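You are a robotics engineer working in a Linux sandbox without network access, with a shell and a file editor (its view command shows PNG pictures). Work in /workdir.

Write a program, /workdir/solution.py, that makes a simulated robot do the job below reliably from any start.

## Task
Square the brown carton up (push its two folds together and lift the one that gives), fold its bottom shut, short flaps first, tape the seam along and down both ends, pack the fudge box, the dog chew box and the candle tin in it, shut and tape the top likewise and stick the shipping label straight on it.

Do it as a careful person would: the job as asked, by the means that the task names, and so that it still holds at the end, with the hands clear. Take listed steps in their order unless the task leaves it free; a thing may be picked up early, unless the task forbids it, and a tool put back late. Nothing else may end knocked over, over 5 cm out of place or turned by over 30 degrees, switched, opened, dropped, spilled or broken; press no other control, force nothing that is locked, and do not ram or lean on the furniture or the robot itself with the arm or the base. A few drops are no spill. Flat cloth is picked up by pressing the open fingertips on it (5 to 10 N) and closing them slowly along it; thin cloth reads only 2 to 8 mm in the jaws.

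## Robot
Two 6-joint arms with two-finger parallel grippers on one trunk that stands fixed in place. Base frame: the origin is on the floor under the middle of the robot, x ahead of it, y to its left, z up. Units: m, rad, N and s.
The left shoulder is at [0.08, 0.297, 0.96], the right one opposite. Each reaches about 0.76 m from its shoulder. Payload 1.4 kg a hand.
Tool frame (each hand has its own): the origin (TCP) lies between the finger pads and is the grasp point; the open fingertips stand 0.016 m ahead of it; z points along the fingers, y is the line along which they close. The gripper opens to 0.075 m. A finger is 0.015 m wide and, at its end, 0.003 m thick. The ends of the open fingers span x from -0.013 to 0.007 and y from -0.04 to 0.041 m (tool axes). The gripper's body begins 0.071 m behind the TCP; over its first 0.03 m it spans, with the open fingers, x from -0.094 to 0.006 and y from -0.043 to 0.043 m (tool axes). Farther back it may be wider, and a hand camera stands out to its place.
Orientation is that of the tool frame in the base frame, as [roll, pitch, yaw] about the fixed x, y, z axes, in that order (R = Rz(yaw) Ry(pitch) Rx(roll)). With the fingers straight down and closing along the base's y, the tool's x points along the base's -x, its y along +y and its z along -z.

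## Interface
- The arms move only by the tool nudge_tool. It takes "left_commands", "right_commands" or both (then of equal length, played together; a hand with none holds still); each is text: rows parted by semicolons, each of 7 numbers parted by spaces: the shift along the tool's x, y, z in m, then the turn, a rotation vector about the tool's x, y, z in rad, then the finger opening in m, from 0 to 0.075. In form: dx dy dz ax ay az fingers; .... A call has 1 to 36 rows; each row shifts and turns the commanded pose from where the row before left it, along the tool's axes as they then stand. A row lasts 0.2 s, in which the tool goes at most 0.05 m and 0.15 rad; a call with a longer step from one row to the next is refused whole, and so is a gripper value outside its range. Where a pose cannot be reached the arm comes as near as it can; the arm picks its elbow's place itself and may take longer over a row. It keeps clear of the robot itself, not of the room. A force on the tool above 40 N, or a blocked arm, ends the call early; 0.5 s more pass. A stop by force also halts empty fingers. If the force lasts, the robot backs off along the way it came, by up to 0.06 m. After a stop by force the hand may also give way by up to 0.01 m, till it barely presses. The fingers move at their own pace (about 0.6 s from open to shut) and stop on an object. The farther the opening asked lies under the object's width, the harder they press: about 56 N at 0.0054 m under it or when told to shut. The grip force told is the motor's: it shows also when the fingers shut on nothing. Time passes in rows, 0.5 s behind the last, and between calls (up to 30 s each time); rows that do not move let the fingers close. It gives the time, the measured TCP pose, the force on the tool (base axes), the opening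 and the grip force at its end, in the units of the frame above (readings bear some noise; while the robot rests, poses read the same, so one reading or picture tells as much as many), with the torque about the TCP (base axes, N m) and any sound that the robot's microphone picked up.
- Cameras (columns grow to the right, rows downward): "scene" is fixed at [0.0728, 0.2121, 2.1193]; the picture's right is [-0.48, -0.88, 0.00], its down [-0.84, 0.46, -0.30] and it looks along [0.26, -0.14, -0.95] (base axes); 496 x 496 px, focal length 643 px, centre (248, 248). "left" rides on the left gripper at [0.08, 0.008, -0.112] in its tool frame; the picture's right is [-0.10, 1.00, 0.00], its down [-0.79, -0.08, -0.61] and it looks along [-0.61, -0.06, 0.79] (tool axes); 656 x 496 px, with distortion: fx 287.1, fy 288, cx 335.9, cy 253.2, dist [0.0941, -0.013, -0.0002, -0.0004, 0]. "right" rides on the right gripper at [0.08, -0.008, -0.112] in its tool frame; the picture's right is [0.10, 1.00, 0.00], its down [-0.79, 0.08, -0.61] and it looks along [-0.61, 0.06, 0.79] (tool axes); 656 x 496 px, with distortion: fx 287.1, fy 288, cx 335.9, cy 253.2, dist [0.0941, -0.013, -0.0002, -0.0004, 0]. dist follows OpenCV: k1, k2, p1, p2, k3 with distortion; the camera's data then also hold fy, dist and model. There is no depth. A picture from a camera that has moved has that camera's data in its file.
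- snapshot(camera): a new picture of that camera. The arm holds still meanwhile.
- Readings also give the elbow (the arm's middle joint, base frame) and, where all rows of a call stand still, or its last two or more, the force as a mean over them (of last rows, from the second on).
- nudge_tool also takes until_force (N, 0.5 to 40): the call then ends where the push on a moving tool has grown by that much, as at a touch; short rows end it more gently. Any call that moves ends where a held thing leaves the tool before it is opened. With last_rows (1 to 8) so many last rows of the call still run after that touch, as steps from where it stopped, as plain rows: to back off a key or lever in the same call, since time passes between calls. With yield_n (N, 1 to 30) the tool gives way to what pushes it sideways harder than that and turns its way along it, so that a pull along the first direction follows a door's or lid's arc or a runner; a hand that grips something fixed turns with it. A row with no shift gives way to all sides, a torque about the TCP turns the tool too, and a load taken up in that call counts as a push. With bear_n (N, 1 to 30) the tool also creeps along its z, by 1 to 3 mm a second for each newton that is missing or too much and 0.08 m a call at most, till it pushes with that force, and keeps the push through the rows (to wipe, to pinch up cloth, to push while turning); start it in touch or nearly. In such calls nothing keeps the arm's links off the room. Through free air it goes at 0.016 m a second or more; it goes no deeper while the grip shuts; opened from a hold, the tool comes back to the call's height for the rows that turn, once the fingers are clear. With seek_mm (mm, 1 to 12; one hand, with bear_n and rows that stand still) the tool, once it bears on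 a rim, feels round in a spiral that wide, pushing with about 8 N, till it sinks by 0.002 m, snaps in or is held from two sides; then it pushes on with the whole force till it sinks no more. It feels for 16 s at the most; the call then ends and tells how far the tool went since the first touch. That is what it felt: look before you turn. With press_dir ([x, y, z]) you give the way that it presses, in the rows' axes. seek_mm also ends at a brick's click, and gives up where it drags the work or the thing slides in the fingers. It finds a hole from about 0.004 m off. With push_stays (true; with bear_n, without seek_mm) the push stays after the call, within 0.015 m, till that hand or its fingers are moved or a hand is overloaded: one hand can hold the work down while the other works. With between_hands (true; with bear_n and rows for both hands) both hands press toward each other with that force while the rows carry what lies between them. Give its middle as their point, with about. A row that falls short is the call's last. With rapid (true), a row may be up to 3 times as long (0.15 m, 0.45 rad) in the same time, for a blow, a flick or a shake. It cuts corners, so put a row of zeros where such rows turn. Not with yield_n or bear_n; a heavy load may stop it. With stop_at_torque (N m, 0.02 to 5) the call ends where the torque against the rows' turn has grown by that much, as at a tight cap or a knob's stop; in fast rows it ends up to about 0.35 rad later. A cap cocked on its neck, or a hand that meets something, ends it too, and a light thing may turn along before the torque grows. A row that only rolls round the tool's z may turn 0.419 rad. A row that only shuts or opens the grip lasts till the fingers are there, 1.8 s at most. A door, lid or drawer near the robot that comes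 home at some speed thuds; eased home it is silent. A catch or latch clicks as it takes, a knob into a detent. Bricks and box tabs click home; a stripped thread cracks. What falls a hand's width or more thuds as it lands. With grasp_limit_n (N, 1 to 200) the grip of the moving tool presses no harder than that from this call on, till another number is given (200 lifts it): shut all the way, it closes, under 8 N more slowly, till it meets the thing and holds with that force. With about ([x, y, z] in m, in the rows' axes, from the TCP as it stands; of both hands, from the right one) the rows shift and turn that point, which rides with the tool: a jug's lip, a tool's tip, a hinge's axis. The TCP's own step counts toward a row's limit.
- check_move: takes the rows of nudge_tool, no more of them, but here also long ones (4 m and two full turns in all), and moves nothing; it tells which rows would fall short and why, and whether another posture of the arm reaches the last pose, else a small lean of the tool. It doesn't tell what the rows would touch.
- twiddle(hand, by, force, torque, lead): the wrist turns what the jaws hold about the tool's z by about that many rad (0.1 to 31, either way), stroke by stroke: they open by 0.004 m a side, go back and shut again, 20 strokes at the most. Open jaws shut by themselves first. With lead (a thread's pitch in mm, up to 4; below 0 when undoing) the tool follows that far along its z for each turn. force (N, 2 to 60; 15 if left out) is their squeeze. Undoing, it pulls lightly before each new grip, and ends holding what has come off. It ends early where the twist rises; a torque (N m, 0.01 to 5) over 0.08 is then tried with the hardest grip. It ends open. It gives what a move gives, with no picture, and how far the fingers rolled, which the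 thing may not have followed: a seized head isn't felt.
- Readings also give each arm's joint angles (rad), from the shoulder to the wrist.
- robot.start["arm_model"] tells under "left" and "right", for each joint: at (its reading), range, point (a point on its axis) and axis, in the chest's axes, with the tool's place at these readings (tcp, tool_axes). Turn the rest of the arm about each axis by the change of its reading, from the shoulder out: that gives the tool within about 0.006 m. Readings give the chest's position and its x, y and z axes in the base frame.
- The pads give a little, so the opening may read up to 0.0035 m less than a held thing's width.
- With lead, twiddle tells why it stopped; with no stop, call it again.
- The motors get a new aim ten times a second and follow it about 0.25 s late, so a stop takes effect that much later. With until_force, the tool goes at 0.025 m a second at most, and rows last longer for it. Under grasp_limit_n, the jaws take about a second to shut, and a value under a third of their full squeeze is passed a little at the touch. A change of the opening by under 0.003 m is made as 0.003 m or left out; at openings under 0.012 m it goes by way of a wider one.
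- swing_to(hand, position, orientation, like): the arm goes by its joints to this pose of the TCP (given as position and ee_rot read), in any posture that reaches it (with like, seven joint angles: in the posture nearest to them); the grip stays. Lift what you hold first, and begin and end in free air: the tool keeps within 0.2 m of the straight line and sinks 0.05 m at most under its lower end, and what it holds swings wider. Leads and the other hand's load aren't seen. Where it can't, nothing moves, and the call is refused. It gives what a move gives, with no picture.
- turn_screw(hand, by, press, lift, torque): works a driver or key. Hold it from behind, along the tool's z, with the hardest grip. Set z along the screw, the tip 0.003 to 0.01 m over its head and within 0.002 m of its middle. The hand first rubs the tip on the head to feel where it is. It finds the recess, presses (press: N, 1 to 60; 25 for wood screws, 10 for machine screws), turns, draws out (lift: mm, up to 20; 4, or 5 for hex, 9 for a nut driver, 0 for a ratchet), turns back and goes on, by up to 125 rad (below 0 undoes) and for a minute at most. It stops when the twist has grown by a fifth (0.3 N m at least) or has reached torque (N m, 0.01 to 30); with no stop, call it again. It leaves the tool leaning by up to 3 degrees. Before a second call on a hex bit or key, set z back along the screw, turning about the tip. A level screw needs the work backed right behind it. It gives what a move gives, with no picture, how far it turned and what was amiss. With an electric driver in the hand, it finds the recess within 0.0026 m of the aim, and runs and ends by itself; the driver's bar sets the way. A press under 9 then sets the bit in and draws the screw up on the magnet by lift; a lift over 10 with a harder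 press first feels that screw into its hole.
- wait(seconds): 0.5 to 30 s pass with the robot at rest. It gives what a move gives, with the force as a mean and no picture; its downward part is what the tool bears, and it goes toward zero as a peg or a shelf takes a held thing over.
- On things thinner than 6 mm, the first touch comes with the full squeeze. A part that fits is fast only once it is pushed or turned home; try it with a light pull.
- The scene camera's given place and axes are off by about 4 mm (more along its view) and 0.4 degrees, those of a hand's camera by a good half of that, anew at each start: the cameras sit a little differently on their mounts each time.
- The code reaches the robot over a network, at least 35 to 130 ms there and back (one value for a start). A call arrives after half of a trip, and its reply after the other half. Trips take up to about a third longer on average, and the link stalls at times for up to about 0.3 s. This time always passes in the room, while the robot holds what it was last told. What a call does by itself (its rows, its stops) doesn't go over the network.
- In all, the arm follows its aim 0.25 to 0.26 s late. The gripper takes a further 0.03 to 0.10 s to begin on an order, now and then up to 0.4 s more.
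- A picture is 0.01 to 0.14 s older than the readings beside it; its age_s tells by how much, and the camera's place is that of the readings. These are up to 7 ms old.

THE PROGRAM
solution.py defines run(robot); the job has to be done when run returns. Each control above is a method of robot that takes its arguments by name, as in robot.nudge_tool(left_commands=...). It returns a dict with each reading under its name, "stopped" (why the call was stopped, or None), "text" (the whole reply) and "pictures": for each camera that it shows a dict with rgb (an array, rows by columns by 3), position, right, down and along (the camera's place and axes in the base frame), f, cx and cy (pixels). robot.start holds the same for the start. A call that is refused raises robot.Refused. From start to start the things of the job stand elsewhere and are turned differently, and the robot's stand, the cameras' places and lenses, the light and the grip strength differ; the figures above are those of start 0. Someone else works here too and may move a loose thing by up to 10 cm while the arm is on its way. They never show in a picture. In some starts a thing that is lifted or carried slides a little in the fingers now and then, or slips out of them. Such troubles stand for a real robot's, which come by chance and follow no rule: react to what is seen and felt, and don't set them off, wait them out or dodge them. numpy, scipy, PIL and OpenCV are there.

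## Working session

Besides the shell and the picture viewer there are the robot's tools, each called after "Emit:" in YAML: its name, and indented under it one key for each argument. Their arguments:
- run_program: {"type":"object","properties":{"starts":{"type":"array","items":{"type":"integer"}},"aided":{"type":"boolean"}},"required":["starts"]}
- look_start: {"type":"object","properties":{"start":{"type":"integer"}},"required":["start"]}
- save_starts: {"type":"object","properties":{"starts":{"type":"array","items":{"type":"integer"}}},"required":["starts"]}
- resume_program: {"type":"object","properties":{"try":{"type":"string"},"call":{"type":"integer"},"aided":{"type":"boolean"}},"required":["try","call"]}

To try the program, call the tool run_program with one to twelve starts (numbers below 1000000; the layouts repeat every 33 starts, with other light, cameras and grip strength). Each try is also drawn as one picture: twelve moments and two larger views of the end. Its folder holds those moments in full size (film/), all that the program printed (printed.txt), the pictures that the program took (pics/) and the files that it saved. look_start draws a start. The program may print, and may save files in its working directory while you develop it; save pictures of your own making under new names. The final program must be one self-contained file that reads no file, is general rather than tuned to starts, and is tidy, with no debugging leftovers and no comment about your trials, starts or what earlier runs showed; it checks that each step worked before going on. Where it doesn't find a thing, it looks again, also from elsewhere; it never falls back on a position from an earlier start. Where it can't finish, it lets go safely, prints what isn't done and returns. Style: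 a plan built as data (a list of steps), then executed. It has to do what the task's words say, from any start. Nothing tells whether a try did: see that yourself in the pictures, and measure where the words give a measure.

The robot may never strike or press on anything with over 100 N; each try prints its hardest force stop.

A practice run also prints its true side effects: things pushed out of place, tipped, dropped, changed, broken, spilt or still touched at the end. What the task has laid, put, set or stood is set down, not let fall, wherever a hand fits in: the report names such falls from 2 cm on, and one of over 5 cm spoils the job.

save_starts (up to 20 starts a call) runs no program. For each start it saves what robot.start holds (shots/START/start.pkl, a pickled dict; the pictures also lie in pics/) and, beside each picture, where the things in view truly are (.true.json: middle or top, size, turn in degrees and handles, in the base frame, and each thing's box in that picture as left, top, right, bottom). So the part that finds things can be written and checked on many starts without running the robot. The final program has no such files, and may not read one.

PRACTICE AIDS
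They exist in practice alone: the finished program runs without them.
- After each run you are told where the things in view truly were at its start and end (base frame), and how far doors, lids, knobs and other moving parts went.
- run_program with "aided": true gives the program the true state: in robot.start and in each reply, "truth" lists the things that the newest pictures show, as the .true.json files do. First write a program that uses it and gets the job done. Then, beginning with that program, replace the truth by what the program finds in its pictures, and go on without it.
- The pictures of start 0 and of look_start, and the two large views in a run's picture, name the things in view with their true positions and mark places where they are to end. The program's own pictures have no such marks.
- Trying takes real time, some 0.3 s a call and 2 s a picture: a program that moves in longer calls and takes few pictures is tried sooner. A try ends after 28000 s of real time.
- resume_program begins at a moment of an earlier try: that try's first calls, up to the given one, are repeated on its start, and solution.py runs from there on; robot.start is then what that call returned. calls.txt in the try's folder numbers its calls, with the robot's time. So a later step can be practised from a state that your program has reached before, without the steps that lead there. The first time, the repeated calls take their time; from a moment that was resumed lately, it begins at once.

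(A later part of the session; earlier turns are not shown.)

Emit:
run_program:
  starts: [15,16,17,18,19,20,21,22,23,24,26,29]
  aided: true

```text
start 15: the program ran to its end; ended at 657 s after 337 calls; force stops 0; side effects: none; picture: runs/097_start15/film.png
truly, at the start (base frame, m): brown carton middle [0.523, -0.06, 0.75], turned -90.0 degrees; fudge box middle [0.409, 0.185, 0.766], turned -86.0 degrees; brown carton inside top [0.478, -0.06, 0.836], turned -90.0 degrees; dog chew box middle [0.504, 0.185, 0.768], turned -92.0 degrees; candle tin middle [0.412, -0.41, 0.768], turned -90.0 degrees; shipping label middle [0.644, 0.205, 0.823], turned -90.0 degrees; brown carton front bottom flap middle [0.429, -0.06, 0.75], turned to 0.0 degrees (shut 90.0, open 0.0); brown carton left bottom flap middle [0.433, -0.025, 0.757], turned to 0.0 degrees (shut 90.0, open 0.0); brown carton back bottom flap middle [0.428, -0.23, 0.76], turned to 0.0 degrees (shut 90.0, open 0.0); brown carton left wall middle [0.523, -0.025, 0.757], turned to 2.0 degrees (shut 90.0, open 0.0); brown carton back wall middle [0.522, -0.23, 0.76], turned to 178.0 degrees (shut 90.0, open 0.0); grey packing board middle [0.548, -0.145, 0.744], turned -90.0 degrees; brown carton left top flap middle [0.613, -0.025, 0.757], turned to 0.0 degrees (shut 90.0, open 0.0); brown carton front top flap middle [0.617, -0.06, 0.75], turned to 0.0 degrees (shut 90.0, open 0.0); brown carton back top flap middle [0.616, -0.23, 0.76], turned to 0.0 degrees (shut 90.0, open 0.0)
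truly, at the end (base frame, m): brown carton middle [0.436, -0.186, 0.884], turned -32.0 degrees; fudge box middle [0.409, 0.185, 0.766], turned -86.0 degrees; brown carton inside top [0.482, -0.113, 0.929], turned -32.0 degrees; dog chew box middle [0.512, 0.231, 0.768], turned -93.0 degrees; candle tin middle [0.412, -0.41, 0.768], turned -90.0 degrees; shipping label middle [0.644, 0.204, 0.823], turned -90.0 degrees; brown carton left bottom flap middle [0.417, -0.074, 0.931], turned to 90.0 degrees (shut 90.0, open 0.0); brown carton left wall middle [0.381, -0.05, 0.884], turned to 87.7 degrees (shut 90.0, open 0.0); brown carton front bottom flap middle [0.459, -0.15, 0.935], turned to 90.2 degrees (shut 90.0, open 0.0); brown carton back bottom flap middle [0.51, -0.079, 0.935], turned to 90.3 degrees (shut 90.0, open 0.0); brown carton right bottom flap middle [0.552, -0.155, 0.931], turned to 90.0 degrees (shut 90.0, open 0.0); brown carton back wall middle [0.533, -0.043, 0.884], turned to 92.3 degrees (shut 90.0, open 0.0); brown carton left top flap middle [0.381, -0.05, 0.795], turned to 0.1 degrees (shut 90.0, open 0.0); brown carton right wall middle [0.588, -0.179, 0.884], turned to 87.7 degrees (shut 90.0, open 0.0); brown carton front top flap middle [0.436, -0.186, 0.791], turned to 0.6 degrees (shut 90.0, open 0.0); red tape gun middle [0.52, -0.524, 0.777], turned 43.0 degrees
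truly, parts that move: brown carton front bottom flap turns from 90 (shut) to 0 (open) degrees: 0 at the start, -0.3 to 90.3 on the way, 90.2 at the end; brown carton left bottom flap turns from 90 (shut) to 0 (open) degrees: 0 at the start, 0 to 113 on the way, 90 at the end; brown carton back bottom flap turns from 90 (shut) to 0 (open) degrees: 0 at the start, -7.5 to 90.3 on the way, 90.3 at the end; brown carton left wall turns from 90 (shut) to 0 (open) degrees: 2 at the start, 2 to 132.1 on the way, 87.7 at the end; brown carton back wall turns from 90 (shut) to 0 (open) degrees: 178 at the start, 47.9 to 178 on the way, 92.3 at the end; brown carton left top flap turns from 90 (shut) to 0 (open) degrees: 0 at the start, -0.8 to 0.9 on the way, 0.1 at the end; brown carton front top flap turns from 90 (shut) to 0 (open) degrees: 0 at the start, -2.5 to 0.8 on the way, 0.6 at the end; brown carton back top flap turns from 90 (shut) to 0 (open) degrees: 0 at the start, -0.3 to 2.6 on the way, -0.3 at the end
Stopped, since the tape covers only [0. 1. 1.] of right end, seam and left end. Not done: tape the bottom; turn the carton back; turn the carton over; pack the fudge box; pack the dog chew box; pack the candle tin; fold the short top flaps; fold the long top flaps; press them flat; turn the carton for taping; tape the top; put the tape gun back; stick the label on; clear the hands.

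start 16: the program ran to its end; ended at 526 s after 269 calls; force stops 0; side effects: none; picture: runs/097_start16/film.png
truly, at the start (base frame, m): brown carton middle [0.371, 0.033, 0.75], turned -89.0 degrees; fudge box middle [0.303, 0.32, 0.766], turned 98.0 degrees; brown carton inside top [0.326, 0.032, 0.836], turned -89.0 degrees; dog chew box middle [0.398, 0.189, 0.768], turned 0.0 degrees; candle tin middle [0.265, -0.319, 0.768], turned -89.0 degrees; shipping label middle [0.488, 0.299, 0.823], turned -89.0 degrees; red tape gun middle [0.39, -0.428, 0.777], turned 11.0 degrees; brown carton left bottom flap middle [0.281, 0.067, 0.757], turned to 0.0 degrees (shut 90.0, open 0.0); brown carton left wall middle [0.37, 0.068, 0.757], turned to 2.0 degrees (shut 90.0, open 0.0); brown carton front bottom flap middle [0.277, 0.031, 0.75], turned to 0.0 degrees (shut 90.0, open 0.0); brown carton right bottom flap middle [0.283, -0.173, 0.753], turned to -0.0 degrees (shut 90.0, open 0.0); brown carton right wall middle [0.373, -0.173, 0.753], turned to 2.0 degrees (shut 90.0, open 0.0); brown carton left top flap middle [0.46, 0.069, 0.757], turned to 0.0 degrees (shut 90.0, open 0.0); brown carton back bottom flap middle [0.279, -0.138, 0.76], turned to 0.0 degrees (shut 90.0, open 0.0); label feeder middle [0.514, 0.299, 0.785], turned -89.0 degrees; brown carton back wall middle [0.373, -0.137, 0.76], turned to 178.0 degrees (shut 90.0, open 0.0)
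truly, at the end (base frame, m): brown carton middle [0.367, -0.185, 0.884], turned -34.0 degrees; fudge box middle [0.303, 0.32, 0.766], turned 98.0 degrees; brown carton inside top [0.416, -0.114, 0.929], turned -34.0 degrees; dog chew box middle [0.392, 0.345, 0.768], turned -89.0 degrees; candle tin middle [0.265, -0.319, 0.768], turned -89.0 degrees; shipping label middle [0.488, 0.299, 0.823], turned -89.0 degrees; brown carton left bottom flap middle [0.351, -0.069, 0.931], turned to 90.0 degrees (shut 90.0, open 0.0); brown carton left wall middle [0.315, -0.045, 0.884], turned to 89.8 degrees (shut 90.0, open 0.0); brown carton back bottom flap middle [0.441, -0.078, 0.935], turned to 90.3 degrees (shut 90.0, open 0.0); brown carton front bottom flap middle [0.391, -0.15, 0.935], turned to 90.3 degrees (shut 90.0, open 0.0); brown carton right bottom flap middle [0.481, -0.158, 0.931], turned to 90.0 degrees (shut 90.0, open 0.0); brown carton back wall middle [0.465, -0.042, 0.884], turned to 90.2 degrees (shut 90.0, open 0.0); brown carton right wall middle [0.517, -0.182, 0.884], turned to 89.8 degrees (shut 90.0, open 0.0); brown carton left top flap middle [0.315, -0.045, 0.795], turned to 0.0 degrees (shut 90.0, open 0.0); brown carton front top flap middle [0.368, -0.184, 0.791], turned to 1.7 degrees (shut 90.0, open 0.0); red tape gun middle [0.367, -0.486, 0.777], turned 61.0 degrees
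truly, parts that move: brown carton left bottom flap turns from 90 (shut) to 0 (open) degrees: 0 at the start, 0 to 108.4 on the way, 90 at the end; brown carton left wall turns from 90 (shut) to 0 (open) degrees: 2 at the start, 2 to 132 on the way, 89.8 at the end; brown carton front bottom flap turns from 90 (shut) to 0 (open) degrees: 0 at the start, -0.9 to 90.3 on the way, 90.3 at the end; brown carton right bottom flap turns from 90 (shut) to 0 (open) degrees: -0 at the start, -0 to 114 on the way, 90 at the end; brown carton right wall turns from 90 (shut) to 0 (open) degrees: 2 at the start, 2 to 132 on the way, 89.8 at the end; brown carton left top flap turns from 90 (shut) to 0 (open) degrees: 0 at the start, 0 to 0 on the way, 0 at the end; brown carton back bottom flap turns from 90 (shut) to 0 (open) degrees: 0 at the start, -7.3 to 90.3 on the way, 90.3 at the end; brown carton back wall turns from 90 (shut) to 0 (open) degrees: 178 at the start, 48 to 178 on the way, 90.2 at the end
Stopped, since a move was cut short: stopped in row 8 (right hand): the held thing left the tool; the commanded pose is now the measured one. Not done: tape the bottom; turn the carton back; turn the carton over; pack the fudge box; pack the dog chew box; pack the candle tin; fold the short top flaps; fold the long top flaps; press them flat; turn the carton for taping; tape the top; put the tape gun back; stick the label on; clear the hands.

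start 17: the program ran to its end; ended at 602 s after 304 calls; force stops 0; side effects: none; picture: runs/097_start17/film.png
truly, at the start (base frame, m): brown carton middle [0.433, -0.021, 0.75], turned -86.0 degrees; fudge box middle [0.301, 0.209, 0.766], turned 69.0 degrees; brown carton inside top [0.389, -0.025, 0.836], turned -86.0 degrees; dog chew box middle [0.407, 0.167, 0.768], turned 93.0 degrees; candle tin middle [0.315, -0.355, 0.768], turned -90.0 degrees; shipping label middle [0.545, 0.26, 0.823], turned -90.0 degrees; brown carton back bottom flap middle [0.353, -0.198, 0.76], turned to 0.0 degrees (shut 90.0, open 0.0); brown carton left bottom flap middle [0.341, 0.007, 0.757], turned to 0.0 degrees (shut 90.0, open 0.0); brown carton front bottom flap middle [0.34, -0.028, 0.75], turned to 0.0 degrees (shut 90.0, open 0.0); brown carton back wall middle [0.446, -0.191, 0.76], turned to 178.0 degrees (shut 90.0, open 0.0); brown carton left wall middle [0.43, 0.014, 0.757], turned to 2.0 degrees (shut 90.0, open 0.0); grey packing board middle [0.45, -0.09, 0.744], turned -90.0 degrees; brown carton left top flap middle [0.52, 0.021, 0.757], turned to 0.0 degrees (shut 90.0, open 0.0); brown carton back top flap middle [0.54, -0.183, 0.76], turned to 0.0 degrees (shut 90.0, open 0.0); label feeder middle [0.571, 0.26, 0.785], turned -90.0 degrees; brown carton front top flap middle [0.527, -0.014, 0.75], turned to 0.0 degrees (shut 90.0, open 0.0)
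truly, at the end (base frame, m): brown carton middle [0.394, -0.18, 0.884], turned -35.0 degrees; fudge box middle [0.301, 0.209, 0.766], turned 69.0 degrees; brown carton inside top [0.443, -0.108, 0.929], turned -35.0 degrees; candle tin middle [0.315, -0.355, 0.768], turned -90.0 degrees; shipping label middle [0.545, 0.26, 0.823], turned -90.0 degrees; brown carton left bottom flap middle [0.379, -0.063, 0.931], turned to 90.0 degrees (shut 90.0, open 0.0); brown carton left wall middle [0.343, -0.039, 0.884], turned to 89.8 degrees (shut 90.0, open 0.0); brown carton front bottom flap middle [0.418, -0.144, 0.935], turned to 90.2 degrees (shut 90.0, open 0.0); brown carton back bottom flap middle [0.469, -0.073, 0.935], turned to 90.3 degrees (shut 90.0, open 0.0); brown carton right bottom flap middle [0.508, -0.153, 0.931], turned to 90.0 degrees (shut 90.0, open 0.0); brown carton back wall middle [0.493, -0.037, 0.884], turned to 90.2 degrees (shut 90.0, open 0.0); brown carton right wall middle [0.543, -0.178, 0.884], turned to 89.8 degrees (shut 90.0, open 0.0); brown carton left top flap middle [0.343, -0.039, 0.795], turned to 0.0 degrees (shut 90.0, open 0.0); brown carton front top flap middle [0.394, -0.179, 0.791], turned to 0.5 degrees (shut 90.0, open 0.0); red tape gun middle [0.435, -0.482, 0.777], turned 43.0 degrees; brown carton back top flap middle [0.493, -0.037, 0.791], turned to 0.0 degrees (shut 90.0, open 0.0)
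truly, parts that move: brown carton back bottom flap turns from 90 (shut) to 0 (open) degrees: 0 at the start, -7.3 to 90.3 on the way, 90.3 at the end; brown carton left bottom flap turns from 90 (shut) to 0 (open) degrees: 0 at the start, 0 to 111.5 on the way, 90 at the end; brown carton front bottom flap turns from 90 (shut) to 0 (open) degrees: 0 at the start, -1.1 to 90.3 on the way, 90.2 at the end; brown carton back wall turns from 90 (shut) to 0 (open) degrees: 178 at the start, 47.5 to 178 on the way, 90.2 at the end; brown carton left wall turns from 90 (shut) to 0 (open) degrees: 2 at the start, 2 to 132.5 on the way, 89.8 at the end; brown carton left top flap turns from 90 (shut) to 0 (open) degrees: 0 at the start, 0 to 0 on the way, 0 at the end; brown carton back top flap turns from 90 (shut) to 0 (open) degrees: 0 at the start, 0 to 3.9 on the way, 0 at the end; brown carton front top flap turns from 90 (shut) to 0 (open) degrees: 0 at the start, -3.3 to 0.8 on the way, 0.5 at the end
Stopped, since the tape covers only [0. 1. 1.] of right end, seam and left end. Not done: tape the bottom; turn the carton back; turn the carton over; pack the fudge box; pack the dog chew box; pack the candle tin; fold the short top flaps; fold the long top flaps; press them flat; turn the carton for taping; tape the top; put the tape gun back; stick the label on; clear the hands.

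start 18: the program ran to its end; ended at 627 s after 313 calls; force stops 0; side effects: none; picture: runs/097_start18/film.png
truly, at the start (base frame, m): brown carton middle [0.427, 0.084, 0.75], turned -89.0 degrees; fudge box middle [0.276, 0.284, 0.766], turned -90.0 degrees; brown carton inside top [0.382, 0.083, 0.836], turned -89.0 degrees; dog chew box middle [0.371, 0.293, 0.768], turned -166.0 degrees; candle tin middle [0.322, -0.268, 0.768], turned -89.0 degrees; shipping label middle [0.543, 0.351, 0.823], turned -89.0 degrees; red tape gun middle [0.447, -0.377, 0.777], turned 11.0 degrees; brown carton left bottom flap middle [0.336, 0.118, 0.757], turned to 0.0 degrees (shut 90.0, open 0.0); brown carton left wall middle [0.426, 0.119, 0.757], turned to 2.0 degrees (shut 90.0, open 0.0); brown carton front bottom flap middle [0.333, 0.083, 0.75], turned to 0.0 degrees (shut 90.0, open 0.0); brown carton right bottom flap middle [0.34, -0.122, 0.753], turned to -0.0 degrees (shut 90.0, open 0.0); brown carton right wall middle [0.43, -0.121, 0.753], turned to 2.0 degrees (shut 90.0, open 0.0); brown carton left top flap middle [0.516, 0.12, 0.757], turned to 0.0 degrees (shut 90.0, open 0.0); label feeder middle [0.569, 0.351, 0.785], turned -89.0 degrees; brown carton back bottom flap middle [0.335, -0.087, 0.76], turned to 0.0 degrees (shut 90.0, open 0.0); brown carton front top flap middle [0.52, 0.085, 0.75], turned to 0.0 degrees (shut 90.0, open 0.0)
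truly, at the end (base frame, m): brown carton middle [0.389, -0.181, 0.884], turned -36.0 degrees; fudge box middle [0.276, 0.284, 0.766], turned -90.0 degrees; brown carton inside top [0.44, -0.11, 0.929], turned -36.0 degrees; dog chew box middle [0.371, 0.354, 0.768], turned -166.0 degrees; candle tin middle [0.318, -0.301, 0.768], turned -89.0 degrees; shipping label middle [0.543, 0.351, 0.823], turned -89.0 degrees; brown carton left bottom flap middle [0.376, -0.064, 0.931], turned to 90.0 degrees (shut 90.0, open 0.0); brown carton left wall middle [0.341, -0.039, 0.884], turned to 89.8 degrees (shut 90.0, open 0.0); brown carton front bottom flap middle [0.414, -0.146, 0.935], turned to 90.2 degrees (shut 90.0, open 0.0); brown carton back bottom flap middle [0.466, -0.075, 0.935], turned to 90.3 degrees (shut 90.0, open 0.0); brown carton right bottom flap middle [0.504, -0.156, 0.931], turned to 90.0 degrees (shut 90.0, open 0.0); brown carton back wall middle [0.491, -0.04, 0.884], turned to 90.2 degrees (shut 90.0, open 0.0); brown carton right wall middle [0.539, -0.182, 0.884], turned to 89.8 degrees (shut 90.0, open 0.0); brown carton left top flap middle [0.341, -0.039, 0.795], turned to 0.0 degrees (shut 90.0, open 0.0); red tape gun middle [0.478, -0.405, 0.777], turned 56.0 degrees; brown carton front top flap middle [0.389, -0.18, 0.791], turned to 0.8 degrees (shut 90.0, open 0.0)
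truly, parts that move: brown carton left bottom flap turns from 90 (shut) to 0 (open) degrees: 0 at the start, 0 to 110.7 on the way, 90 at the end; brown carton left wall turns from 90 (shut) to 0 (open) degrees: 2 at the start, 2 to 132.1 on the way, 89.8 at the end; brown carton front bottom flap turns from 90 (shut) to 0 (open) degrees: 0 at the start, -1.6 to 90.3 on the way, 90.2 at the end; brown carton right bottom flap turns from 90 (shut) to 0 (open) degrees: -0 at the start, -0 to 116.2 on the way, 90 at the end; brown carton right wall turns from 90 (shut) to 0 (open) degrees: 2 at the start, 2 to 132.1 on the way, 89.8 at the end; brown carton left top flap turns from 90 (shut) to 0 (open) degrees: 0 at the start, 0 to 0 on the way, 0 at the end; brown carton back bottom flap turns from 90 (shut) to 0 (open) degrees: 0 at the start, -7.2 to 90.3 on the way, 90.3 at the end; brown carton front top flap turns from 90 (shut) to 0 (open) degrees: 0 at the start, -2.6 to 1 on the way, 0.8 at the end
Stopped, since the tape covers only [0. 1. 1.] of right end, seam and left end. Not done: tape the bottom; turn the carton back; turn the carton over; pack the fudge box; pack the dog chew box; pack the candle tin; fold the short top flaps; fold the long top flaps; press them flat; turn the carton for taping; tape the top; put the tape gun back; stick the label on; clear the hands.

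start 19: the program ran to its end; ended at 176 s after 111 calls; force stops 0; side effects: none; picture: runs/097_start19/film.png
truly, at the start (base frame, m): brown carton middle [0.529, 0.081, 0.75], turned -85.0 degrees; fudge box middle [0.399, 0.281, 0.766], turned 129.0 degrees; brown carton inside top [0.485, 0.078, 0.836], turned -85.0 degrees; dog chew box middle [0.541, 0.323, 0.768], turned -124.0 degrees; candle tin middle [0.533, -0.27, 0.768], turned 77.0 degrees; shipping label middle [0.645, 0.31, 0.823], turned -90.0 degrees; brown carton back bottom flap middle [0.451, -0.096, 0.76], turned to 0.0 degrees (shut 90.0, open 0.0); brown carton left bottom flap middle [0.437, 0.108, 0.757], turned to 0.0 degrees (shut 90.0, open 0.0); brown carton right bottom flap middle [0.458, -0.131, 0.753], turned to -0.0 degrees (shut 90.0, open 0.0); brown carton front bottom flap middle [0.436, 0.073, 0.75], turned to 0.0 degrees (shut 90.0, open 0.0); brown carton left wall middle [0.526, 0.116, 0.757], turned to 2.0 degrees (shut 90.0, open 0.0); brown carton back wall middle [0.545, -0.088, 0.76], turned to 178.0 degrees (shut 90.0, open 0.0); grey packing board middle [0.55, -0.04, 0.744], turned -90.0 degrees; brown carton left top flap middle [0.616, 0.124, 0.757], turned to 0.0 degrees (shut 90.0, open 0.0); label feeder middle [0.671, 0.31, 0.785], turned -90.0 degrees; brown carton front top flap middle [0.623, 0.09, 0.75], turned to 0.0 degrees (shut 90.0, open 0.0)
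truly, at the end (base frame, m): fudge box middle [0.399, 0.281, 0.766], turned 129.0 degrees; brown carton inside top [0.544, 0.04, 0.837], turned -69.0 degrees; dog chew box middle [0.528, 0.358, 0.768], turned 175.0 degrees; candle tin middle [0.451, -0.315, 0.768], turned 78.0 degrees; shipping label middle [0.645, 0.31, 0.823], turned -90.0 degrees; brown carton left bottom flap middle [0.489, 0.056, 0.757], turned to 0.6 degrees (shut 90.0, open 0.0); red tape gun middle [0.539, -0.416, 0.777], turned 10.0 degrees; brown carton left wall middle [0.573, 0.089, 0.757], turned to 2.0 degrees (shut 90.0, open 0.0); brown carton back bottom flap middle [0.56, -0.136, 0.759], turned to 0.7 degrees (shut 90.0, open 0.0); brown carton right bottom flap middle [0.576, -0.167, 0.753], turned to -0.3 degrees (shut 90.0, open 0.0); brown carton front bottom flap middle [0.498, 0.022, 0.75], turned to -0.3 degrees (shut 90.0, open 0.0); label feeder middle [0.671, 0.31, 0.785], turned -90.0 degrees; brown carton left top flap middle [0.657, 0.121, 0.757], turned to 0.6 degrees (shut 90.0, open 0.0); brown carton front top flap middle [0.673, 0.09, 0.75], turned to -0.2 degrees (shut 90.0, open 0.0); brown carton right wall middle [0.66, -0.135, 0.753], turned to 2.0 degrees (shut 90.0, open 0.0); brown carton back wall middle [0.647, -0.102, 0.76], turned to 178.0 degrees (shut 90.0, open 0.0)
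truly, parts that move: brown carton back bottom flap turns from 90 (shut) to 0 (open) degrees: 0 at the start, 0 to 0.8 on the way, 0.7 at the end; brown carton left bottom flap turns from 90 (shut) to 0 (open) degrees: 0 at the start, 0 to 0.6 on the way, 0.6 at the end; brown carton right bottom flap turns from 90 (shut) to 0 (open) degrees: -0 at the start, -0.3 to -0 on the way, -0.3 at the end; brown carton front bottom flap turns from 90 (shut) to 0 (open) degrees: 0 at the start, -0.3 to 0 on the way, -0.3 at the end; brown carton left wall turns from 90 (shut) to 0 (open) degrees: 2 at the start, 2 to 2 on the way, 2 at the end; brown carton back wall turns from 90 (shut) to 0 (open) degrees: 178 at the start, 178 to 178 on the way, 178 at the end; brown carton left top flap turns from 90 (shut) to 0 (open) degrees: 0 at the start, 0 to 0.6 on the way, 0.6 at the end; brown carton front top flap turns from 90 (shut) to 0 (open) degrees: 0 at the start, -0.3 to 0 on the way, -0.2 at the end
Stopped, since a move was cut short: stopped in row 4 (right hand): the arm was blocked (hand on something outside); the commanded pose is now the measured one. Not done: square the carton up; set the walls square; stand the carton bottom up; fold the short bottom flaps; fold the long bottom flaps; press them flat; turn the carton for taping; tape the bottom; turn the carton back; turn the carton over; pack the fudge box; pack the dog chew box; pack the candle tin; fold the short top flaps; fold the long top flaps; press them flat; turn the carton for taping; tape the top; put the tape gun back; stick the label on; clear the hands.

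start 20: the program ran to its end; ended at 599 s after 302 calls; force stops 0; side effects: none; picture: runs/097_start20/film.png
truly, at the start (base frame, m): brown carton middle [0.425, -0.055, 0.75], turned -90.0 degrees; fudge box middle [0.279, 0.237, 0.766], turned -89.0 degrees; brown carton inside top [0.38, -0.055, 0.836], turned -90.0 degrees; dog chew box middle [0.433, 0.219, 0.768], turned -70.0 degrees; candle tin middle [0.315, -0.405, 0.768], turned -90.0 degrees; shipping label middle [0.545, 0.21, 0.823], turned -90.0 degrees; brown carton front bottom flap middle [0.331, -0.055, 0.75], turned to 0.0 degrees (shut 90.0, open 0.0); brown carton left bottom flap middle [0.335, -0.02, 0.757], turned to 0.0 degrees (shut 90.0, open 0.0); brown carton back bottom flap middle [0.331, -0.225, 0.76], turned to 0.0 degrees (shut 90.0, open 0.0); brown carton left wall middle [0.425, -0.02, 0.757], turned to 2.0 degrees (shut 90.0, open 0.0); brown carton back wall middle [0.425, -0.225, 0.76], turned to 178.0 degrees (shut 90.0, open 0.0); grey packing board middle [0.45, -0.14, 0.744], turned -90.0 degrees; brown carton left top flap middle [0.515, -0.02, 0.757], turned to 0.0 degrees (shut 90.0, open 0.0); brown carton front top flap middle [0.519, -0.055, 0.75], turned to 0.0 degrees (shut 90.0, open 0.0); brown carton back top flap middle [0.519, -0.225, 0.76], turned to 0.0 degrees (shut 90.0, open 0.0); label feeder middle [0.571, 0.21, 0.785], turned -90.0 degrees
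truly, at the end (base frame, m): brown carton middle [0.379, -0.182, 0.884], turned -35.0 degrees; fudge box middle [0.279, 0.237, 0.766], turned -89.0 degrees; brown carton inside top [0.429, -0.111, 0.929], turned -35.0 degrees; dog chew box middle [0.432, 0.238, 0.768], turned -101.0 degrees; candle tin middle [0.315, -0.405, 0.768], turned -90.0 degrees; shipping label middle [0.545, 0.21, 0.823], turned -90.0 degrees; brown carton left bottom flap middle [0.365, -0.066, 0.931], turned to 90.0 degrees (shut 90.0, open 0.0); brown carton left wall middle [0.33, -0.041, 0.884], turned to 89.7 degrees (shut 90.0, open 0.0); brown carton front bottom flap middle [0.404, -0.147, 0.935], turned to 90.2 degrees (shut 90.0, open 0.0); brown carton back bottom flap middle [0.455, -0.076, 0.935], turned to 90.2 degrees (shut 90.0, open 0.0); brown carton right bottom flap middle [0.494, -0.156, 0.931], turned to 90.0 degrees (shut 90.0, open 0.0); brown carton back wall middle [0.479, -0.04, 0.884], turned to 90.3 degrees (shut 90.0, open 0.0); brown carton right wall middle [0.529, -0.181, 0.884], turned to 89.7 degrees (shut 90.0, open 0.0); brown carton left top flap middle [0.33, -0.041, 0.795], turned to 0.0 degrees (shut 90.0, open 0.0); brown carton front top flap middle [0.379, -0.182, 0.791], turned to 0.9 degrees (shut 90.0, open 0.0); brown carton back top flap middle [0.479, -0.04, 0.791], turned to -0.1 degrees (shut 90.0, open 0.0)
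truly, parts that move: brown carton front bottom flap turns from 90 (shut) to 0 (open) degrees: 0 at the start, -0.9 to 90.3 on the way, 90.2 at the end; brown carton left bottom flap turns from 90 (shut) to 0 (open) degrees: 0 at the start, 0 to 110.2 on the way, 90 at the end; brown carton back bottom flap turns from 90 (shut) to 0 (open) degrees: 0 at the start, -7.8 to 90.3 on the way, 90.2 at the end; brown carton left wall turns from 90 (shut) to 0 (open) degrees: 2 at the start, 2 to 132 on the way, 89.7 at the end; brown carton back wall turns from 90 (shut) to 0 (open) degrees: 178 at the start, 48 to 178 on the way, 90.3 at the end; brown carton left top flap turns from 90 (shut) to 0 (open) degrees: 0 at the start, 0 to 0 on the way, 0 at the end; brown carton front top flap turns from 90 (shut) to 0 (open) degrees: 0 at the start, -10.2 to 1.3 on the way, 0.9 at the end; brown carton back top flap turns from 90 (shut) to 0 (open) degrees: 0 at the start, -0.4 to 3.9 on the way, -0.1 at the end
Stopped, since the tape covers only [0. 1. 1.] of right end, seam and left end. Not done: tape the bottom; turn the carton back; turn the carton over; pack the fudge box; pack the dog chew box; pack the candle tin; fold the short top flaps; fold the long top flaps; press them flat; turn the carton for taping; tape the top; put the tape gun back; stick the label on; clear the hands.

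start 21: the program ran to its end; ended at 629 s after 311 calls; force stops 0; side effects: none; picture: runs/097_start21/film.png
truly, at the start (base frame, m): brown carton middle [0.475, -0.105, 0.75], turned -90.0 degrees; fudge box middle [0.351, 0.077, 0.766], turned 150.0 degrees; brown carton inside top [0.43, -0.105, 0.836], turned -90.0 degrees; dog chew box middle [0.49, 0.164, 0.768], turned 31.0 degrees; candle tin middle [0.333, -0.428, 0.768], turned 86.0 degrees; shipping label middle [0.595, 0.16, 0.823], turned -90.0 degrees; brown carton back bottom flap middle [0.381, -0.275, 0.76], turned to 0.0 degrees (shut 90.0, open 0.0); brown carton front bottom flap middle [0.381, -0.105, 0.75], turned to 0.0 degrees (shut 90.0, open 0.0); brown carton back wall middle [0.475, -0.275, 0.76], turned to 178.0 degrees (shut 90.0, open 0.0); brown carton left bottom flap middle [0.385, -0.07, 0.757], turned to 0.0 degrees (shut 90.0, open 0.0); grey packing board middle [0.5, -0.19, 0.744], turned -90.0 degrees; brown carton left wall middle [0.475, -0.07, 0.757], turned to 2.0 degrees (shut 90.0, open 0.0); brown carton back top flap middle [0.569, -0.275, 0.76], turned to 0.0 degrees (shut 90.0, open 0.0); brown carton front top flap middle [0.569, -0.105, 0.75], turned to 0.0 degrees (shut 90.0, open 0.0); brown carton left top flap middle [0.565, -0.07, 0.757], turned to 0.0 degrees (shut 90.0, open 0.0); red tape gun middle [0.489, -0.566, 0.777], turned 10.0 degrees
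truly, at the end (base frame, m): brown carton middle [0.404, -0.182, 0.884], turned -34.0 degrees; fudge box middle [0.36, 0.187, 0.766], turned 89.0 degrees; brown carton inside top [0.453, -0.111, 0.929], turned -34.0 degrees; dog chew box middle [0.478, 0.167, 0.768], turned 1.0 degrees; candle tin middle [0.333, -0.428, 0.768], turned 86.0 degrees; shipping label middle [0.595, 0.16, 0.823], turned -90.0 degrees; brown carton left bottom flap middle [0.388, -0.066, 0.931], turned to 90.0 degrees (shut 90.0, open 0.0); brown carton left wall middle [0.352, -0.042, 0.884], turned to 89.8 degrees (shut 90.0, open 0.0); brown carton front bottom flap middle [0.428, -0.147, 0.935], turned to 90.2 degrees (shut 90.0, open 0.0); brown carton back bottom flap middle [0.478, -0.075, 0.935], turned to 90.3 degrees (shut 90.0, open 0.0); brown carton right bottom flap middle [0.518, -0.155, 0.931], turned to 90.0 degrees (shut 90.0, open 0.0); brown carton back wall middle [0.502, -0.039, 0.884], turned to 90.2 degrees (shut 90.0, open 0.0); brown carton right wall middle [0.554, -0.179, 0.884], turned to 89.8 degrees (shut 90.0, open 0.0); brown carton left top flap middle [0.352, -0.042, 0.795], turned to 0.0 degrees (shut 90.0, open 0.0); brown carton front top flap middle [0.404, -0.182, 0.791], turned to 0.3 degrees (shut 90.0, open 0.0); brown carton back top flap middle [0.502, -0.039, 0.791], turned to 0.3 degrees (shut 90.0, open 0.0)
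truly, parts that move: brown carton back bottom flap turns from 90 (shut) to 0 (open) degrees: 0 at the start, -7.3 to 90.3 on the way, 90.3 at the end; brown carton front bottom flap turns from 90 (shut) to 0 (open) degrees: 0 at the start, -2.7 to 90.3 on the way, 90.2 at the end; brown carton back wall turns from 90 (shut) to 0 (open) degrees: 178 at the start, 49.3 to 178 on the way, 90.2 at the end; brown carton left bottom flap turns from 90 (shut) to 0 (open) degrees: 0 at the start, 0 to 112.9 on the way, 90 at the end; brown carton left wall turns from 90 (shut) to 0 (open) degrees: 2 at the start, 2 to 130.7 on the way, 89.8 at the end; brown carton back top flap turns from 90 (shut) to 0 (open) degrees: 0 at the start, 0 to 6 on the way, 0.3 at the end; brown carton front top flap turns from 90 (shut) to 0 (open) degrees: 0 at the start, -4.3 to 0.9 on the way, 0.3 at the end; brown carton left top flap turns from 90 (shut) to 0 (open) degrees: 0 at the start, 0 to 0 on the way, 0 at the end
Stopped, since the tape covers only [0. 1. 1.] of right end, seam and left end. Not done: tape the bottom; turn the carton back; turn the carton over; pack the fudge box; pack the dog chew box; pack the candle tin; fold the short top flaps; fold the long top flaps; press them flat; turn the carton for taping; tape the top; put the tape gun back; stick the label on; clear the hands.

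start 22: the program ran to its end; ended at 631 s after 304 calls; force stops 0; side effects: none; picture: runs/097_start22/film.png
truly, at the start (base frame, m): brown carton middle [0.479, -0.063, 0.75], turned -89.0 degrees; fudge box middle [0.351, 0.204, 0.766], turned -103.0 degrees; brown carton inside top [0.434, -0.064, 0.836], turned -89.0 degrees; dog chew box middle [0.49, 0.152, 0.768], turned -177.0 degrees; candle tin middle [0.376, -0.416, 0.768], turned -89.0 degrees; shipping label middle [0.593, 0.204, 0.823], turned -89.0 degrees; brown carton front bottom flap middle [0.385, -0.065, 0.75], turned to 0.0 degrees (shut 90.0, open 0.0); brown carton left bottom flap middle [0.388, -0.03, 0.757], turned to 0.0 degrees (shut 90.0, open 0.0); brown carton back bottom flap middle [0.389, -0.235, 0.76], turned to 0.0 degrees (shut 90.0, open 0.0); brown carton left wall middle [0.478, -0.028, 0.757], turned to 2.0 degrees (shut 90.0, open 0.0); brown carton back wall middle [0.482, -0.233, 0.76], turned to 178.0 degrees (shut 90.0, open 0.0); grey packing board middle [0.506, -0.148, 0.744], turned -89.0 degrees; brown carton left top flap middle [0.568, -0.026, 0.757], turned to 0.0 degrees (shut 90.0, open 0.0); brown carton front top flap middle [0.572, -0.061, 0.75], turned to 0.0 degrees (shut 90.0, open 0.0); brown carton back top flap middle [0.576, -0.231, 0.76], turned to 0.0 degrees (shut 90.0, open 0.0); label feeder middle [0.619, 0.205, 0.785], turned -89.0 degrees
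truly, at the end (base frame, m): brown carton middle [0.404, -0.181, 0.884], turned -36.0 degrees; fudge box middle [0.351, 0.204, 0.766], turned -103.0 degrees; brown carton inside top [0.454, -0.11, 0.929], turned -36.0 degrees; dog chew box middle [0.479, 0.208, 0.768], turned -177.0 degrees; candle tin middle [0.377, -0.416, 0.768], turned -89.0 degrees; shipping label middle [0.593, 0.204, 0.823], turned -89.0 degrees; brown carton left bottom flap middle [0.391, -0.065, 0.931], turned to 90.0 degrees (shut 90.0, open 0.0); brown carton left wall middle [0.356, -0.039, 0.884], turned to 89.8 degrees (shut 90.0, open 0.0); brown carton front bottom flap middle [0.429, -0.146, 0.935], turned to 90.2 degrees (shut 90.0, open 0.0); brown carton back bottom flap middle [0.48, -0.075, 0.935], turned to 90.2 degrees (shut 90.0, open 0.0); brown carton right bottom flap middle [0.519, -0.156, 0.931], turned to 90.0 degrees (shut 90.0, open 0.0); brown carton back wall middle [0.505, -0.04, 0.884], turned to 90.2 degrees (shut 90.0, open 0.0); brown carton right wall middle [0.554, -0.181, 0.884], turned to 89.8 degrees (shut 90.0, open 0.0); brown carton left top flap middle [0.356, -0.039, 0.795], turned to 0.0 degrees (shut 90.0, open 0.0); brown carton front top flap middle [0.404, -0.181, 0.791], turned to 0.6 degrees (shut 90.0, open 0.0); brown carton right top flap middle [0.554, -0.182, 0.795], turned to -0.0 degrees (shut 90.0, open 0.0)
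truly, parts that move: brown carton front bottom flap turns from 90 (shut) to 0 (open) degrees: 0 at the start, -2.3 to 90.3 on the way, 90.2 at the end; brown carton left bottom flap turns from 90 (shut) to 0 (open) degrees: 0 at the start, 0 to 113.6 on the way, 90 at the end; brown carton back bottom flap turns from 90 (shut) to 0 (open) degrees: 0 at the start, -6.8 to 90.3 on the way, 90.2 at the end; brown carton left wall turns from 90 (shut) to 0 (open) degrees: 2 at the start, 2 to 130.2 on the way, 89.8 at the end; brown carton back wall turns from 90 (shut) to 0 (open) degrees: 178 at the start, 49.8 to 178 on the way, 90.2 at the end; brown carton left top flap turns from 90 (shut) to 0 (open) degrees: 0 at the start, 0 to 0 on the way, 0 at the end; brown carton front top flap turns from 90 (shut) to 0 (open) degrees: 0 at the start, -1.1 to 1 on the way, 0.6 at the end; brown carton back top flap turns from 90 (shut) to 0 (open) degrees: 0 at the start, 0 to 5.1 on the way, 0.1 at the end
Stopped, since the tape covers only [0. 1. 1.] of right end, seam and left end. Not done: tape the bottom; turn the carton back; turn the carton over; pack the fudge box; pack the dog chew box; pack the candle tin; fold the short top flaps; fold the long top flaps; press them flat; turn the carton for taping; tape the top; put the tape gun back; stick the label on; clear the hands.

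start 23: the program ran to its end; ended at 641 s after 312 calls; force stops 0; side effects: none; picture: runs/097_start23/film.png
truly, at the start (base frame, m): brown carton middle [0.475, 0.095, 0.75], turned -90.0 degrees; fudge box middle [0.36, 0.34, 0.766], turned -86.0 degrees; brown carton inside top [0.43, 0.095, 0.836], turned -90.0 degrees; dog chew box middle [0.488, 0.359, 0.768], turned -172.0 degrees; candle tin middle [0.364, -0.226, 0.768], turned -4.0 degrees; shipping label middle [0.595, 0.36, 0.823], turned -90.0 degrees; brown carton back bottom flap middle [0.381, -0.075, 0.76], turned to 0.0 degrees (shut 90.0, open 0.0); brown carton front bottom flap middle [0.381, 0.095, 0.75], turned to 0.0 degrees (shut 90.0, open 0.0); brown carton left bottom flap middle [0.385, 0.13, 0.757], turned to 0.0 degrees (shut 90.0, open 0.0); brown carton back wall middle [0.475, -0.075, 0.76], turned to 178.0 degrees (shut 90.0, open 0.0); brown carton left wall middle [0.475, 0.13, 0.757], turned to 2.0 degrees (shut 90.0, open 0.0); grey packing board middle [0.5, 0.01, 0.744], turned -90.0 degrees; label feeder middle [0.621, 0.36, 0.785], turned -90.0 degrees; brown carton left top flap middle [0.565, 0.13, 0.757], turned to 0.0 degrees (shut 90.0, open 0.0); brown carton back top flap middle [0.569, -0.075, 0.76], turned to 0.0 degrees (shut 90.0, open 0.0); brown carton front top flap middle [0.569, 0.095, 0.75], turned to 0.0 degrees (shut 90.0, open 0.0)
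truly, at the end (base frame, m): brown carton middle [0.379, -0.181, 0.884], turned -35.0 degrees; fudge box middle [0.36, 0.34, 0.766], turned -86.0 degrees; brown carton inside top [0.43, -0.11, 0.929], turned -35.0 degrees; dog chew box middle [0.488, 0.359, 0.768], turned -172.0 degrees; candle tin middle [0.362, -0.329, 0.768], turned -4.0 degrees; shipping label middle [0.595, 0.36, 0.823], turned -90.0 degrees; brown carton left bottom flap middle [0.367, -0.068, 0.931], turned to 90.0 degrees (shut 90.0, open 0.0); brown carton left wall middle [0.333, -0.041, 0.884], turned to 87.7 degrees (shut 90.0, open 0.0); brown carton front bottom flap middle [0.404, -0.146, 0.935], turned to 90.2 degrees (shut 90.0, open 0.0); brown carton back bottom flap middle [0.46, -0.078, 0.935], turned to 90.3 degrees (shut 90.0, open 0.0); brown carton right bottom flap middle [0.497, -0.156, 0.931], turned to 90.0 degrees (shut 90.0, open 0.0); brown carton back wall middle [0.485, -0.043, 0.884], turned to 92.3 degrees (shut 90.0, open 0.0); brown carton right wall middle [0.532, -0.183, 0.884], turned to 87.7 degrees (shut 90.0, open 0.0); brown carton left top flap middle [0.333, -0.041, 0.795], turned to 0.0 degrees (shut 90.0, open 0.0); brown carton front top flap middle [0.38, -0.181, 0.791], turned to 0.6 degrees (shut 90.0, open 0.0); red tape gun middle [0.501, -0.407, 0.777], turned 55.0 degrees
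truly, parts that move: brown carton back bottom flap turns from 90 (shut) to 0 (open) degrees: 0 at the start, -7.4 to 90.3 on the way, 90.3 at the end; brown carton front bottom flap turns from 90 (shut) to 0 (open) degrees: 0 at the start, -2 to 90.3 on the way, 90.2 at the end; brown carton left bottom flap turns from 90 (shut) to 0 (open) degrees: 0 at the start, 0 to 113 on the way, 90 at the end; brown carton back wall turns from 90 (shut) to 0 (open) degrees: 178 at the start, 48 to 178 on the way, 92.3 at the end; brown carton left wall turns from 90 (shut) to 0 (open) degrees: 2 at the start, 2 to 132 on the way, 87.7 at the end; brown carton left top flap turns from 90 (shut) to 0 (open) degrees: 0 at the start, 0 to 0 on the way, 0 at the end; brown carton back top flap turns from 90 (shut) to 0 (open) degrees: 0 at the start, 0 to 5.8 on the way, 0.2 at the end; brown carton front top flap turns from 90 (shut) to 0 (open) degrees: 0 at the start, -4.2 to 0.9 on the way, 0.6 at the end
Stopped, since the tape covers only [0. 1. 1.] of right end, seam and left end. Not done: tape the bottom; turn the carton back; turn the carton over; pack the fudge box; pack the dog chew box; pack the candle tin; fold the short top flaps; fold the long top flaps; press them flat; turn the carton for taping; tape the top; put the tape gun back; stick the label on; clear the hands.

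start 24: the program ran to its end; ended at 204 s after 115 calls; force stops 0; side effects: none; picture: runs/097_start24/film.png
truly, at the start (base frame, m): brown carton middle [0.526, 0.042, 0.75], turned -95.0 degrees; fudge box middle [0.302, 0.251, 0.766], turned -171.0 degrees; brown carton inside top [0.482, 0.045, 0.836], turned -95.0 degrees; dog chew box middle [0.433, 0.309, 0.768], turned -156.0 degrees; candle tin middle [0.285, 0.007, 0.768], turned 33.0 degrees; shipping label middle [0.543, 0.311, 0.823], turned -89.0 degrees; brown carton back bottom flap middle [0.418, -0.12, 0.76], turned to 0.0 degrees (shut 90.0, open 0.0); brown carton right bottom flap middle [0.419, -0.155, 0.753], turned to -0.0 degrees (shut 90.0, open 0.0); brown carton front bottom flap middle [0.433, 0.05, 0.75], turned to 0.0 degrees (shut 90.0, open 0.0); grey packing board middle [0.453, -0.041, 0.744], turned -89.0 degrees; brown carton left bottom flap middle [0.44, 0.084, 0.757], turned to 0.0 degrees (shut 90.0, open 0.0); brown carton back wall middle [0.512, -0.128, 0.76], turned to 178.0 degrees (shut 90.0, open 0.0); label feeder middle [0.569, 0.311, 0.785], turned -89.0 degrees; brown carton left wall middle [0.529, 0.077, 0.757], turned to 2.0 degrees (shut 90.0, open 0.0); brown carton back top flap middle [0.605, -0.136, 0.76], turned to 0.0 degrees (shut 90.0, open 0.0); brown carton front top flap middle [0.62, 0.034, 0.75], turned to 0.0 degrees (shut 90.0, open 0.0)
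truly, at the end (base frame, m): brown carton middle [0.336, 0.426, 0.885], turned -6.0 degrees; fudge box middle [0.302, 0.251, 0.766], turned -171.0 degrees; brown carton inside top [0.345, 0.514, 0.924], turned -6.0 degrees; candle tin middle [0.325, -0.337, 0.768], turned 32.0 degrees; shipping label middle [0.543, 0.311, 0.823], turned -89.0 degrees; red tape gun middle [0.447, -0.417, 0.777], turned 11.0 degrees; grey packing board middle [0.453, -0.041, 0.744], turned -89.0 degrees; brown carton front bottom flap middle [0.334, 0.427, 0.978], turned to -5.4 degrees (shut 90.0, open 0.0); label feeder middle [0.569, 0.311, 0.785], turned -89.0 degrees; brown carton front top flap middle [0.339, 0.419, 0.791], turned to -0.5 degrees (shut 90.0, open 0.0); brown carton right bottom flap middle [0.43, 0.507, 0.951], turned to 59.4 degrees (shut 90.0, open 0.0); carton leaflet middle [0.769, -0.001, 0.873], turned -93.0 degrees; brown carton right wall middle [0.468, 0.498, 0.883], turned to 89.0 degrees (shut 90.0, open 0.0)
truly, parts that move: brown carton back bottom flap turns from 90 (shut) to 0 (open) degrees: 0 at the start, -7.4 to 11.1 on the way, -1 at the end; brown carton right bottom flap turns from 90 (shut) to 0 (open) degrees: -0 at the start, -0 to 115.5 on the way, 59.4 at the end; brown carton front bottom flap turns from 90 (shut) to 0 (open) degrees: 0 at the start, -5.4 to 22.9 on the way, -5.4 at the end; brown carton left bottom flap turns from 90 (shut) to 0 (open) degrees: 0 at the start, 0 to 111.9 on the way, 57 at the end; brown carton back wall turns from 90 (shut) to 0 (open) degrees: 178 at the start, 45 to 178 on the way, 91 at the end; brown carton left wall turns from 90 (shut) to 0 (open) degrees: 2 at the start, 2 to 135 on the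 way, 89 at the end; brown carton back top flap turns from 90 (shut) to 0 (open) degrees: 0 at the start, 0 to 15.1 on the way, 2.7 at the end; brown carton front top flap turns from 90 (shut) to 0 (open) degrees: 0 at the start, -1.3 to 0.3 on the way, -0.5 at the end
Stopped, since the near flap jams. Not done: fold the long bottom flaps; press them flat; turn the carton for taping; tape the bottom; turn the carton back; turn the carton over; pack the fudge box; pack the dog chew box; pack the candle tin; fold the short top flaps; fold the long top flaps; press them flat; turn the carton for taping; tape the top; put the tape gun back; stick the label on; clear the hands.

start 26: the program ran to its end; ended at 638 s after 319 calls; force stops 0; side effects: none; picture: runs/097_start26/film.png
truly, at the start (base frame, m): brown carton middle [0.47, -0.002, 0.75], turned -91.0 degrees; fudge box middle [0.313, 0.286, 0.766], turned 90.0 degrees; dog chew box middle [0.408, 0.218, 0.768], turned 75.0 degrees; candle tin middle [0.316, -0.361, 0.768], turned -89.0 degrees; shipping label middle [0.537, 0.257, 0.823], turned -89.0 degrees; brown carton back bottom flap middle [0.373, -0.17, 0.76], turned to 0.0 degrees (shut 90.0, open 0.0); brown carton right bottom flap middle [0.377, -0.205, 0.753], turned to -0.0 degrees (shut 90.0, open 0.0); brown carton front bottom flap middle [0.376, 0.0, 0.75], turned to 0.0 degrees (shut 90.0, open 0.0); grey packing board middle [0.447, -0.094, 0.744], turned -89.0 degrees; brown carton back wall middle [0.467, -0.172, 0.76], turned to 178.0 degrees (shut 90.0, open 0.0); brown carton left bottom flap middle [0.381, 0.035, 0.757], turned to 0.0 degrees (shut 90.0, open 0.0); brown carton left wall middle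 [0.471, 0.033, 0.757], turned to 2.0 degrees (shut 90.0, open 0.0); brown carton back top flap middle [0.561, -0.173, 0.76], turned to 0.0 degrees (shut 90.0, open 0.0); brown carton front top flap middle [0.564, -0.004, 0.75], turned to 0.0 degrees (shut 90.0, open 0.0); brown carton left top flap middle [0.561, 0.032, 0.757], turned to 0.0 degrees (shut 90.0, open 0.0); red tape gun middle [0.442, -0.47, 0.777], turned 11.0 degrees
truly, at the end (base frame, m): brown carton middle [0.399, -0.178, 0.884], turned -36.0 degrees; fudge box middle [0.313, 0.286, 0.766], turned 90.0 degrees; brown carton inside top [0.45, -0.108, 0.929], turned -36.0 degrees; dog chew box middle [0.402, 0.263, 0.768], turned 74.0 degrees; candle tin middle [0.311, -0.39, 0.768], turned -89.0 degrees; shipping label middle [0.537, 0.257, 0.823], turned -89.0 degrees; brown carton left bottom flap middle [0.387, -0.062, 0.931], turned to 90.0 degrees (shut 90.0, open 0.0); brown carton left wall middle [0.352, -0.036, 0.884], turned to 89.7 degrees (shut 90.0, open 0.0); brown carton front bottom flap middle [0.425, -0.143, 0.935], turned to 90.2 degrees (shut 90.0, open 0.0); brown carton back bottom flap middle [0.477, -0.073, 0.935], turned to 90.3 degrees (shut 90.0, open 0.0); brown carton right bottom flap middle [0.515, -0.154, 0.931], turned to 90.0 degrees (shut 90.0, open 0.0); brown carton back wall middle [0.502, -0.038, 0.884], turned to 90.3 degrees (shut 90.0, open 0.0); brown carton right wall middle [0.549, -0.179, 0.884], turned to 89.7 degrees (shut 90.0, open 0.0); brown carton left top flap middle [0.352, -0.036, 0.795], turned to 0.0 degrees (shut 90.0, open 0.0); red tape gun middle [0.422, -0.475, 0.777], turned 43.0 degrees; brown carton front top flap middle [0.4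, -0.178, 0.791], turned to 0.4 degrees (shut 90.0, open 0.0)
truly, parts that move: brown carton back bottom flap turns from 90 (shut) to 0 (open) degrees: 0 at the start, -7.7 to 90.3 on the way, 90.3 at the end; brown carton right bottom flap turns from 90 (shut) to 0 (open) degrees: -0 at the start, -0 to 115.9 on the way, 90 at the end; brown carton front bottom flap turns from 90 (shut) to 0 (open) degrees: 0 at the start, -0.6 to 90.3 on the way, 90.2 at the end; brown carton back wall turns from 90 (shut) to 0 (open) degrees: 178 at the start, 47.4 to 178 on the way, 90.3 at the end; brown carton left bottom flap turns from 90 (shut) to 0 (open) degrees: 0 at the start, 0 to 112.2 on the way, 90 at the end; brown carton left wall turns from 90 (shut) to 0 (open) degrees: 2 at the start, 2 to 132.6 on the way, 89.7 at the end; brown carton back top flap turns from 90 (shut) to 0 (open) degrees: 0 at the start, 0 to 5.2 on the way, 0.2 at the end; brown carton front top flap turns from 90 (shut) to 0 (open) degrees: 0 at the start, -5.4 to 1.2 on the way, 0.4 at the end
Stopped, since the tape covers only [0. 1. 1.] of right end, seam and left end. Not done: tape the bottom; turn the carton back; turn the carton over; pack the fudge box; pack the dog chew box; pack the candle tin; fold the short top flaps; fold the long top flaps; press them flat; turn the carton for taping; tape the top; put the tape gun back; stick the label on; clear the hands.

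start 29: the program ran to its end; ended at 622 s after 313 calls; force stops 0; side effects: none; picture: runs/097_start29/film.png
truly, at the start (base frame, m): brown carton middle [0.428, 0.06, 0.75], turned -89.0 degrees; fudge box middle [0.295, 0.21, 0.766], turned 3.0 degrees; brown carton inside top [0.384, 0.059, 0.836], turned -89.0 degrees; dog chew box middle [0.402, 0.304, 0.768], turned -91.0 degrees; candle tin middle [0.327, -0.293, 0.768], turned -89.0 degrees; shipping label middle [0.541, 0.328, 0.823], turned -89.0 degrees; brown carton back bottom flap middle [0.339, -0.112, 0.76], turned to 0.0 degrees (shut 90.0, open 0.0); brown carton front bottom flap middle [0.335, 0.057, 0.75], turned to 0.0 degrees (shut 90.0, open 0.0); brown carton left bottom flap middle [0.337, 0.093, 0.757], turned to 0.0 degrees (shut 90.0, open 0.0); brown carton back wall middle [0.433, -0.11, 0.76], turned to 178.0 degrees (shut 90.0, open 0.0); grey packing board middle [0.456, -0.024, 0.744], turned -89.0 degrees; brown carton left wall middle [0.427, 0.095, 0.757], turned to 2.0 degrees (shut 90.0, open 0.0); brown carton back top flap middle [0.527, -0.107, 0.76], turned to 0.0 degrees (shut 90.0, open 0.0); brown carton front top flap middle [0.522, 0.062, 0.75], turned to 0.0 degrees (shut 90.0, open 0.0); brown carton left top flap middle [0.517, 0.097, 0.757], turned to 0.0 degrees (shut 90.0, open 0.0); label feeder middle [0.567, 0.329, 0.785], turned -89.0 degrees
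truly, at the end (base frame, m): brown carton middle [0.391, -0.181, 0.884], turned -35.0 degrees; fudge box middle [0.307, 0.325, 0.766], turned -87.0 degrees; brown carton inside top [0.44, -0.11, 0.929], turned -35.0 degrees; dog chew box middle [0.406, 0.352, 0.768], turned -91.0 degrees; candle tin middle [0.328, -0.293, 0.768], turned -88.0 degrees; shipping label middle [0.541, 0.328, 0.823], turned -88.0 degrees; brown carton left bottom flap middle [0.375, -0.065, 0.931], turned to 90.0 degrees (shut 90.0, open 0.0); brown carton left wall middle [0.34, -0.041, 0.884], turned to 89.8 degrees (shut 90.0, open 0.0); brown carton front bottom flap middle [0.415, -0.146, 0.935], turned to 90.2 degrees (shut 90.0, open 0.0); brown carton back bottom flap middle [0.465, -0.074, 0.935], turned to 90.3 degrees (shut 90.0, open 0.0); brown carton right bottom flap middle [0.505, -0.155, 0.931], turned to 90.0 degrees (shut 90.0, open 0.0); brown carton back wall middle [0.489, -0.039, 0.884], turned to 90.2 degrees (shut 90.0, open 0.0); brown carton right wall middle [0.54, -0.179, 0.884], turned to 89.8 degrees (shut 90.0, open 0.0); brown carton left top flap middle [0.34, -0.041, 0.795], turned to 0.0 degrees (shut 90.0, open 0.0); red tape gun middle [0.439, -0.409, 0.777], turned 54.0 degrees; brown carton front top flap middle [0.391, -0.181, 0.791], turned to 0.6 degrees (shut 90.0, open 0.0)
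truly, parts that move: brown carton back bottom flap turns from 90 (shut) to 0 (open) degrees: 0 at the start, -7.9 to 90.3 on the way, 90.3 at the end; brown carton front bottom flap turns from 90 (shut) to 0 (open) degrees: 0 at the start, -0.6 to 90.3 on the way, 90.2 at the end; brown carton left bottom flap turns from 90 (shut) to 0 (open) degrees: 0 at the start, 0 to 111.7 on the way, 90 at the end; brown carton back wall turns from 90 (shut) to 0 (open) degrees: 178 at the start, 47.6 to 178 on the way, 90.2 at the end; brown carton left wall turns from 90 (shut) to 0 (open) degrees: 2 at the start, 2 to 132.4 on the way, 89.8 at the end; brown carton back top flap turns from 90 (shut) to 0 (open) degrees: 0 at the start, 0 to 5.9 on the way, 0.2 at the end; brown carton front top flap turns from 90 (shut) to 0 (open) degrees: 0 at the start, -5.5 to 0.6 on the way, 0.6 at the end; brown carton left top flap turns from 90 (shut) to 0 (open) degrees: 0 at the start, 0 to 0 on the way, 0 at the end
Stopped, since the tape covers only [0. 1. 1.] of right end, seam and left end. Not done: tape the bottom; turn the carton back; turn the carton over; pack the fudge box; pack the dog chew box; pack the candle tin; fold the short top flaps; fold the long top flaps; press them flat; turn the carton for taping; tape the top; put the tape gun back; stick the label on; clear the hands.
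```

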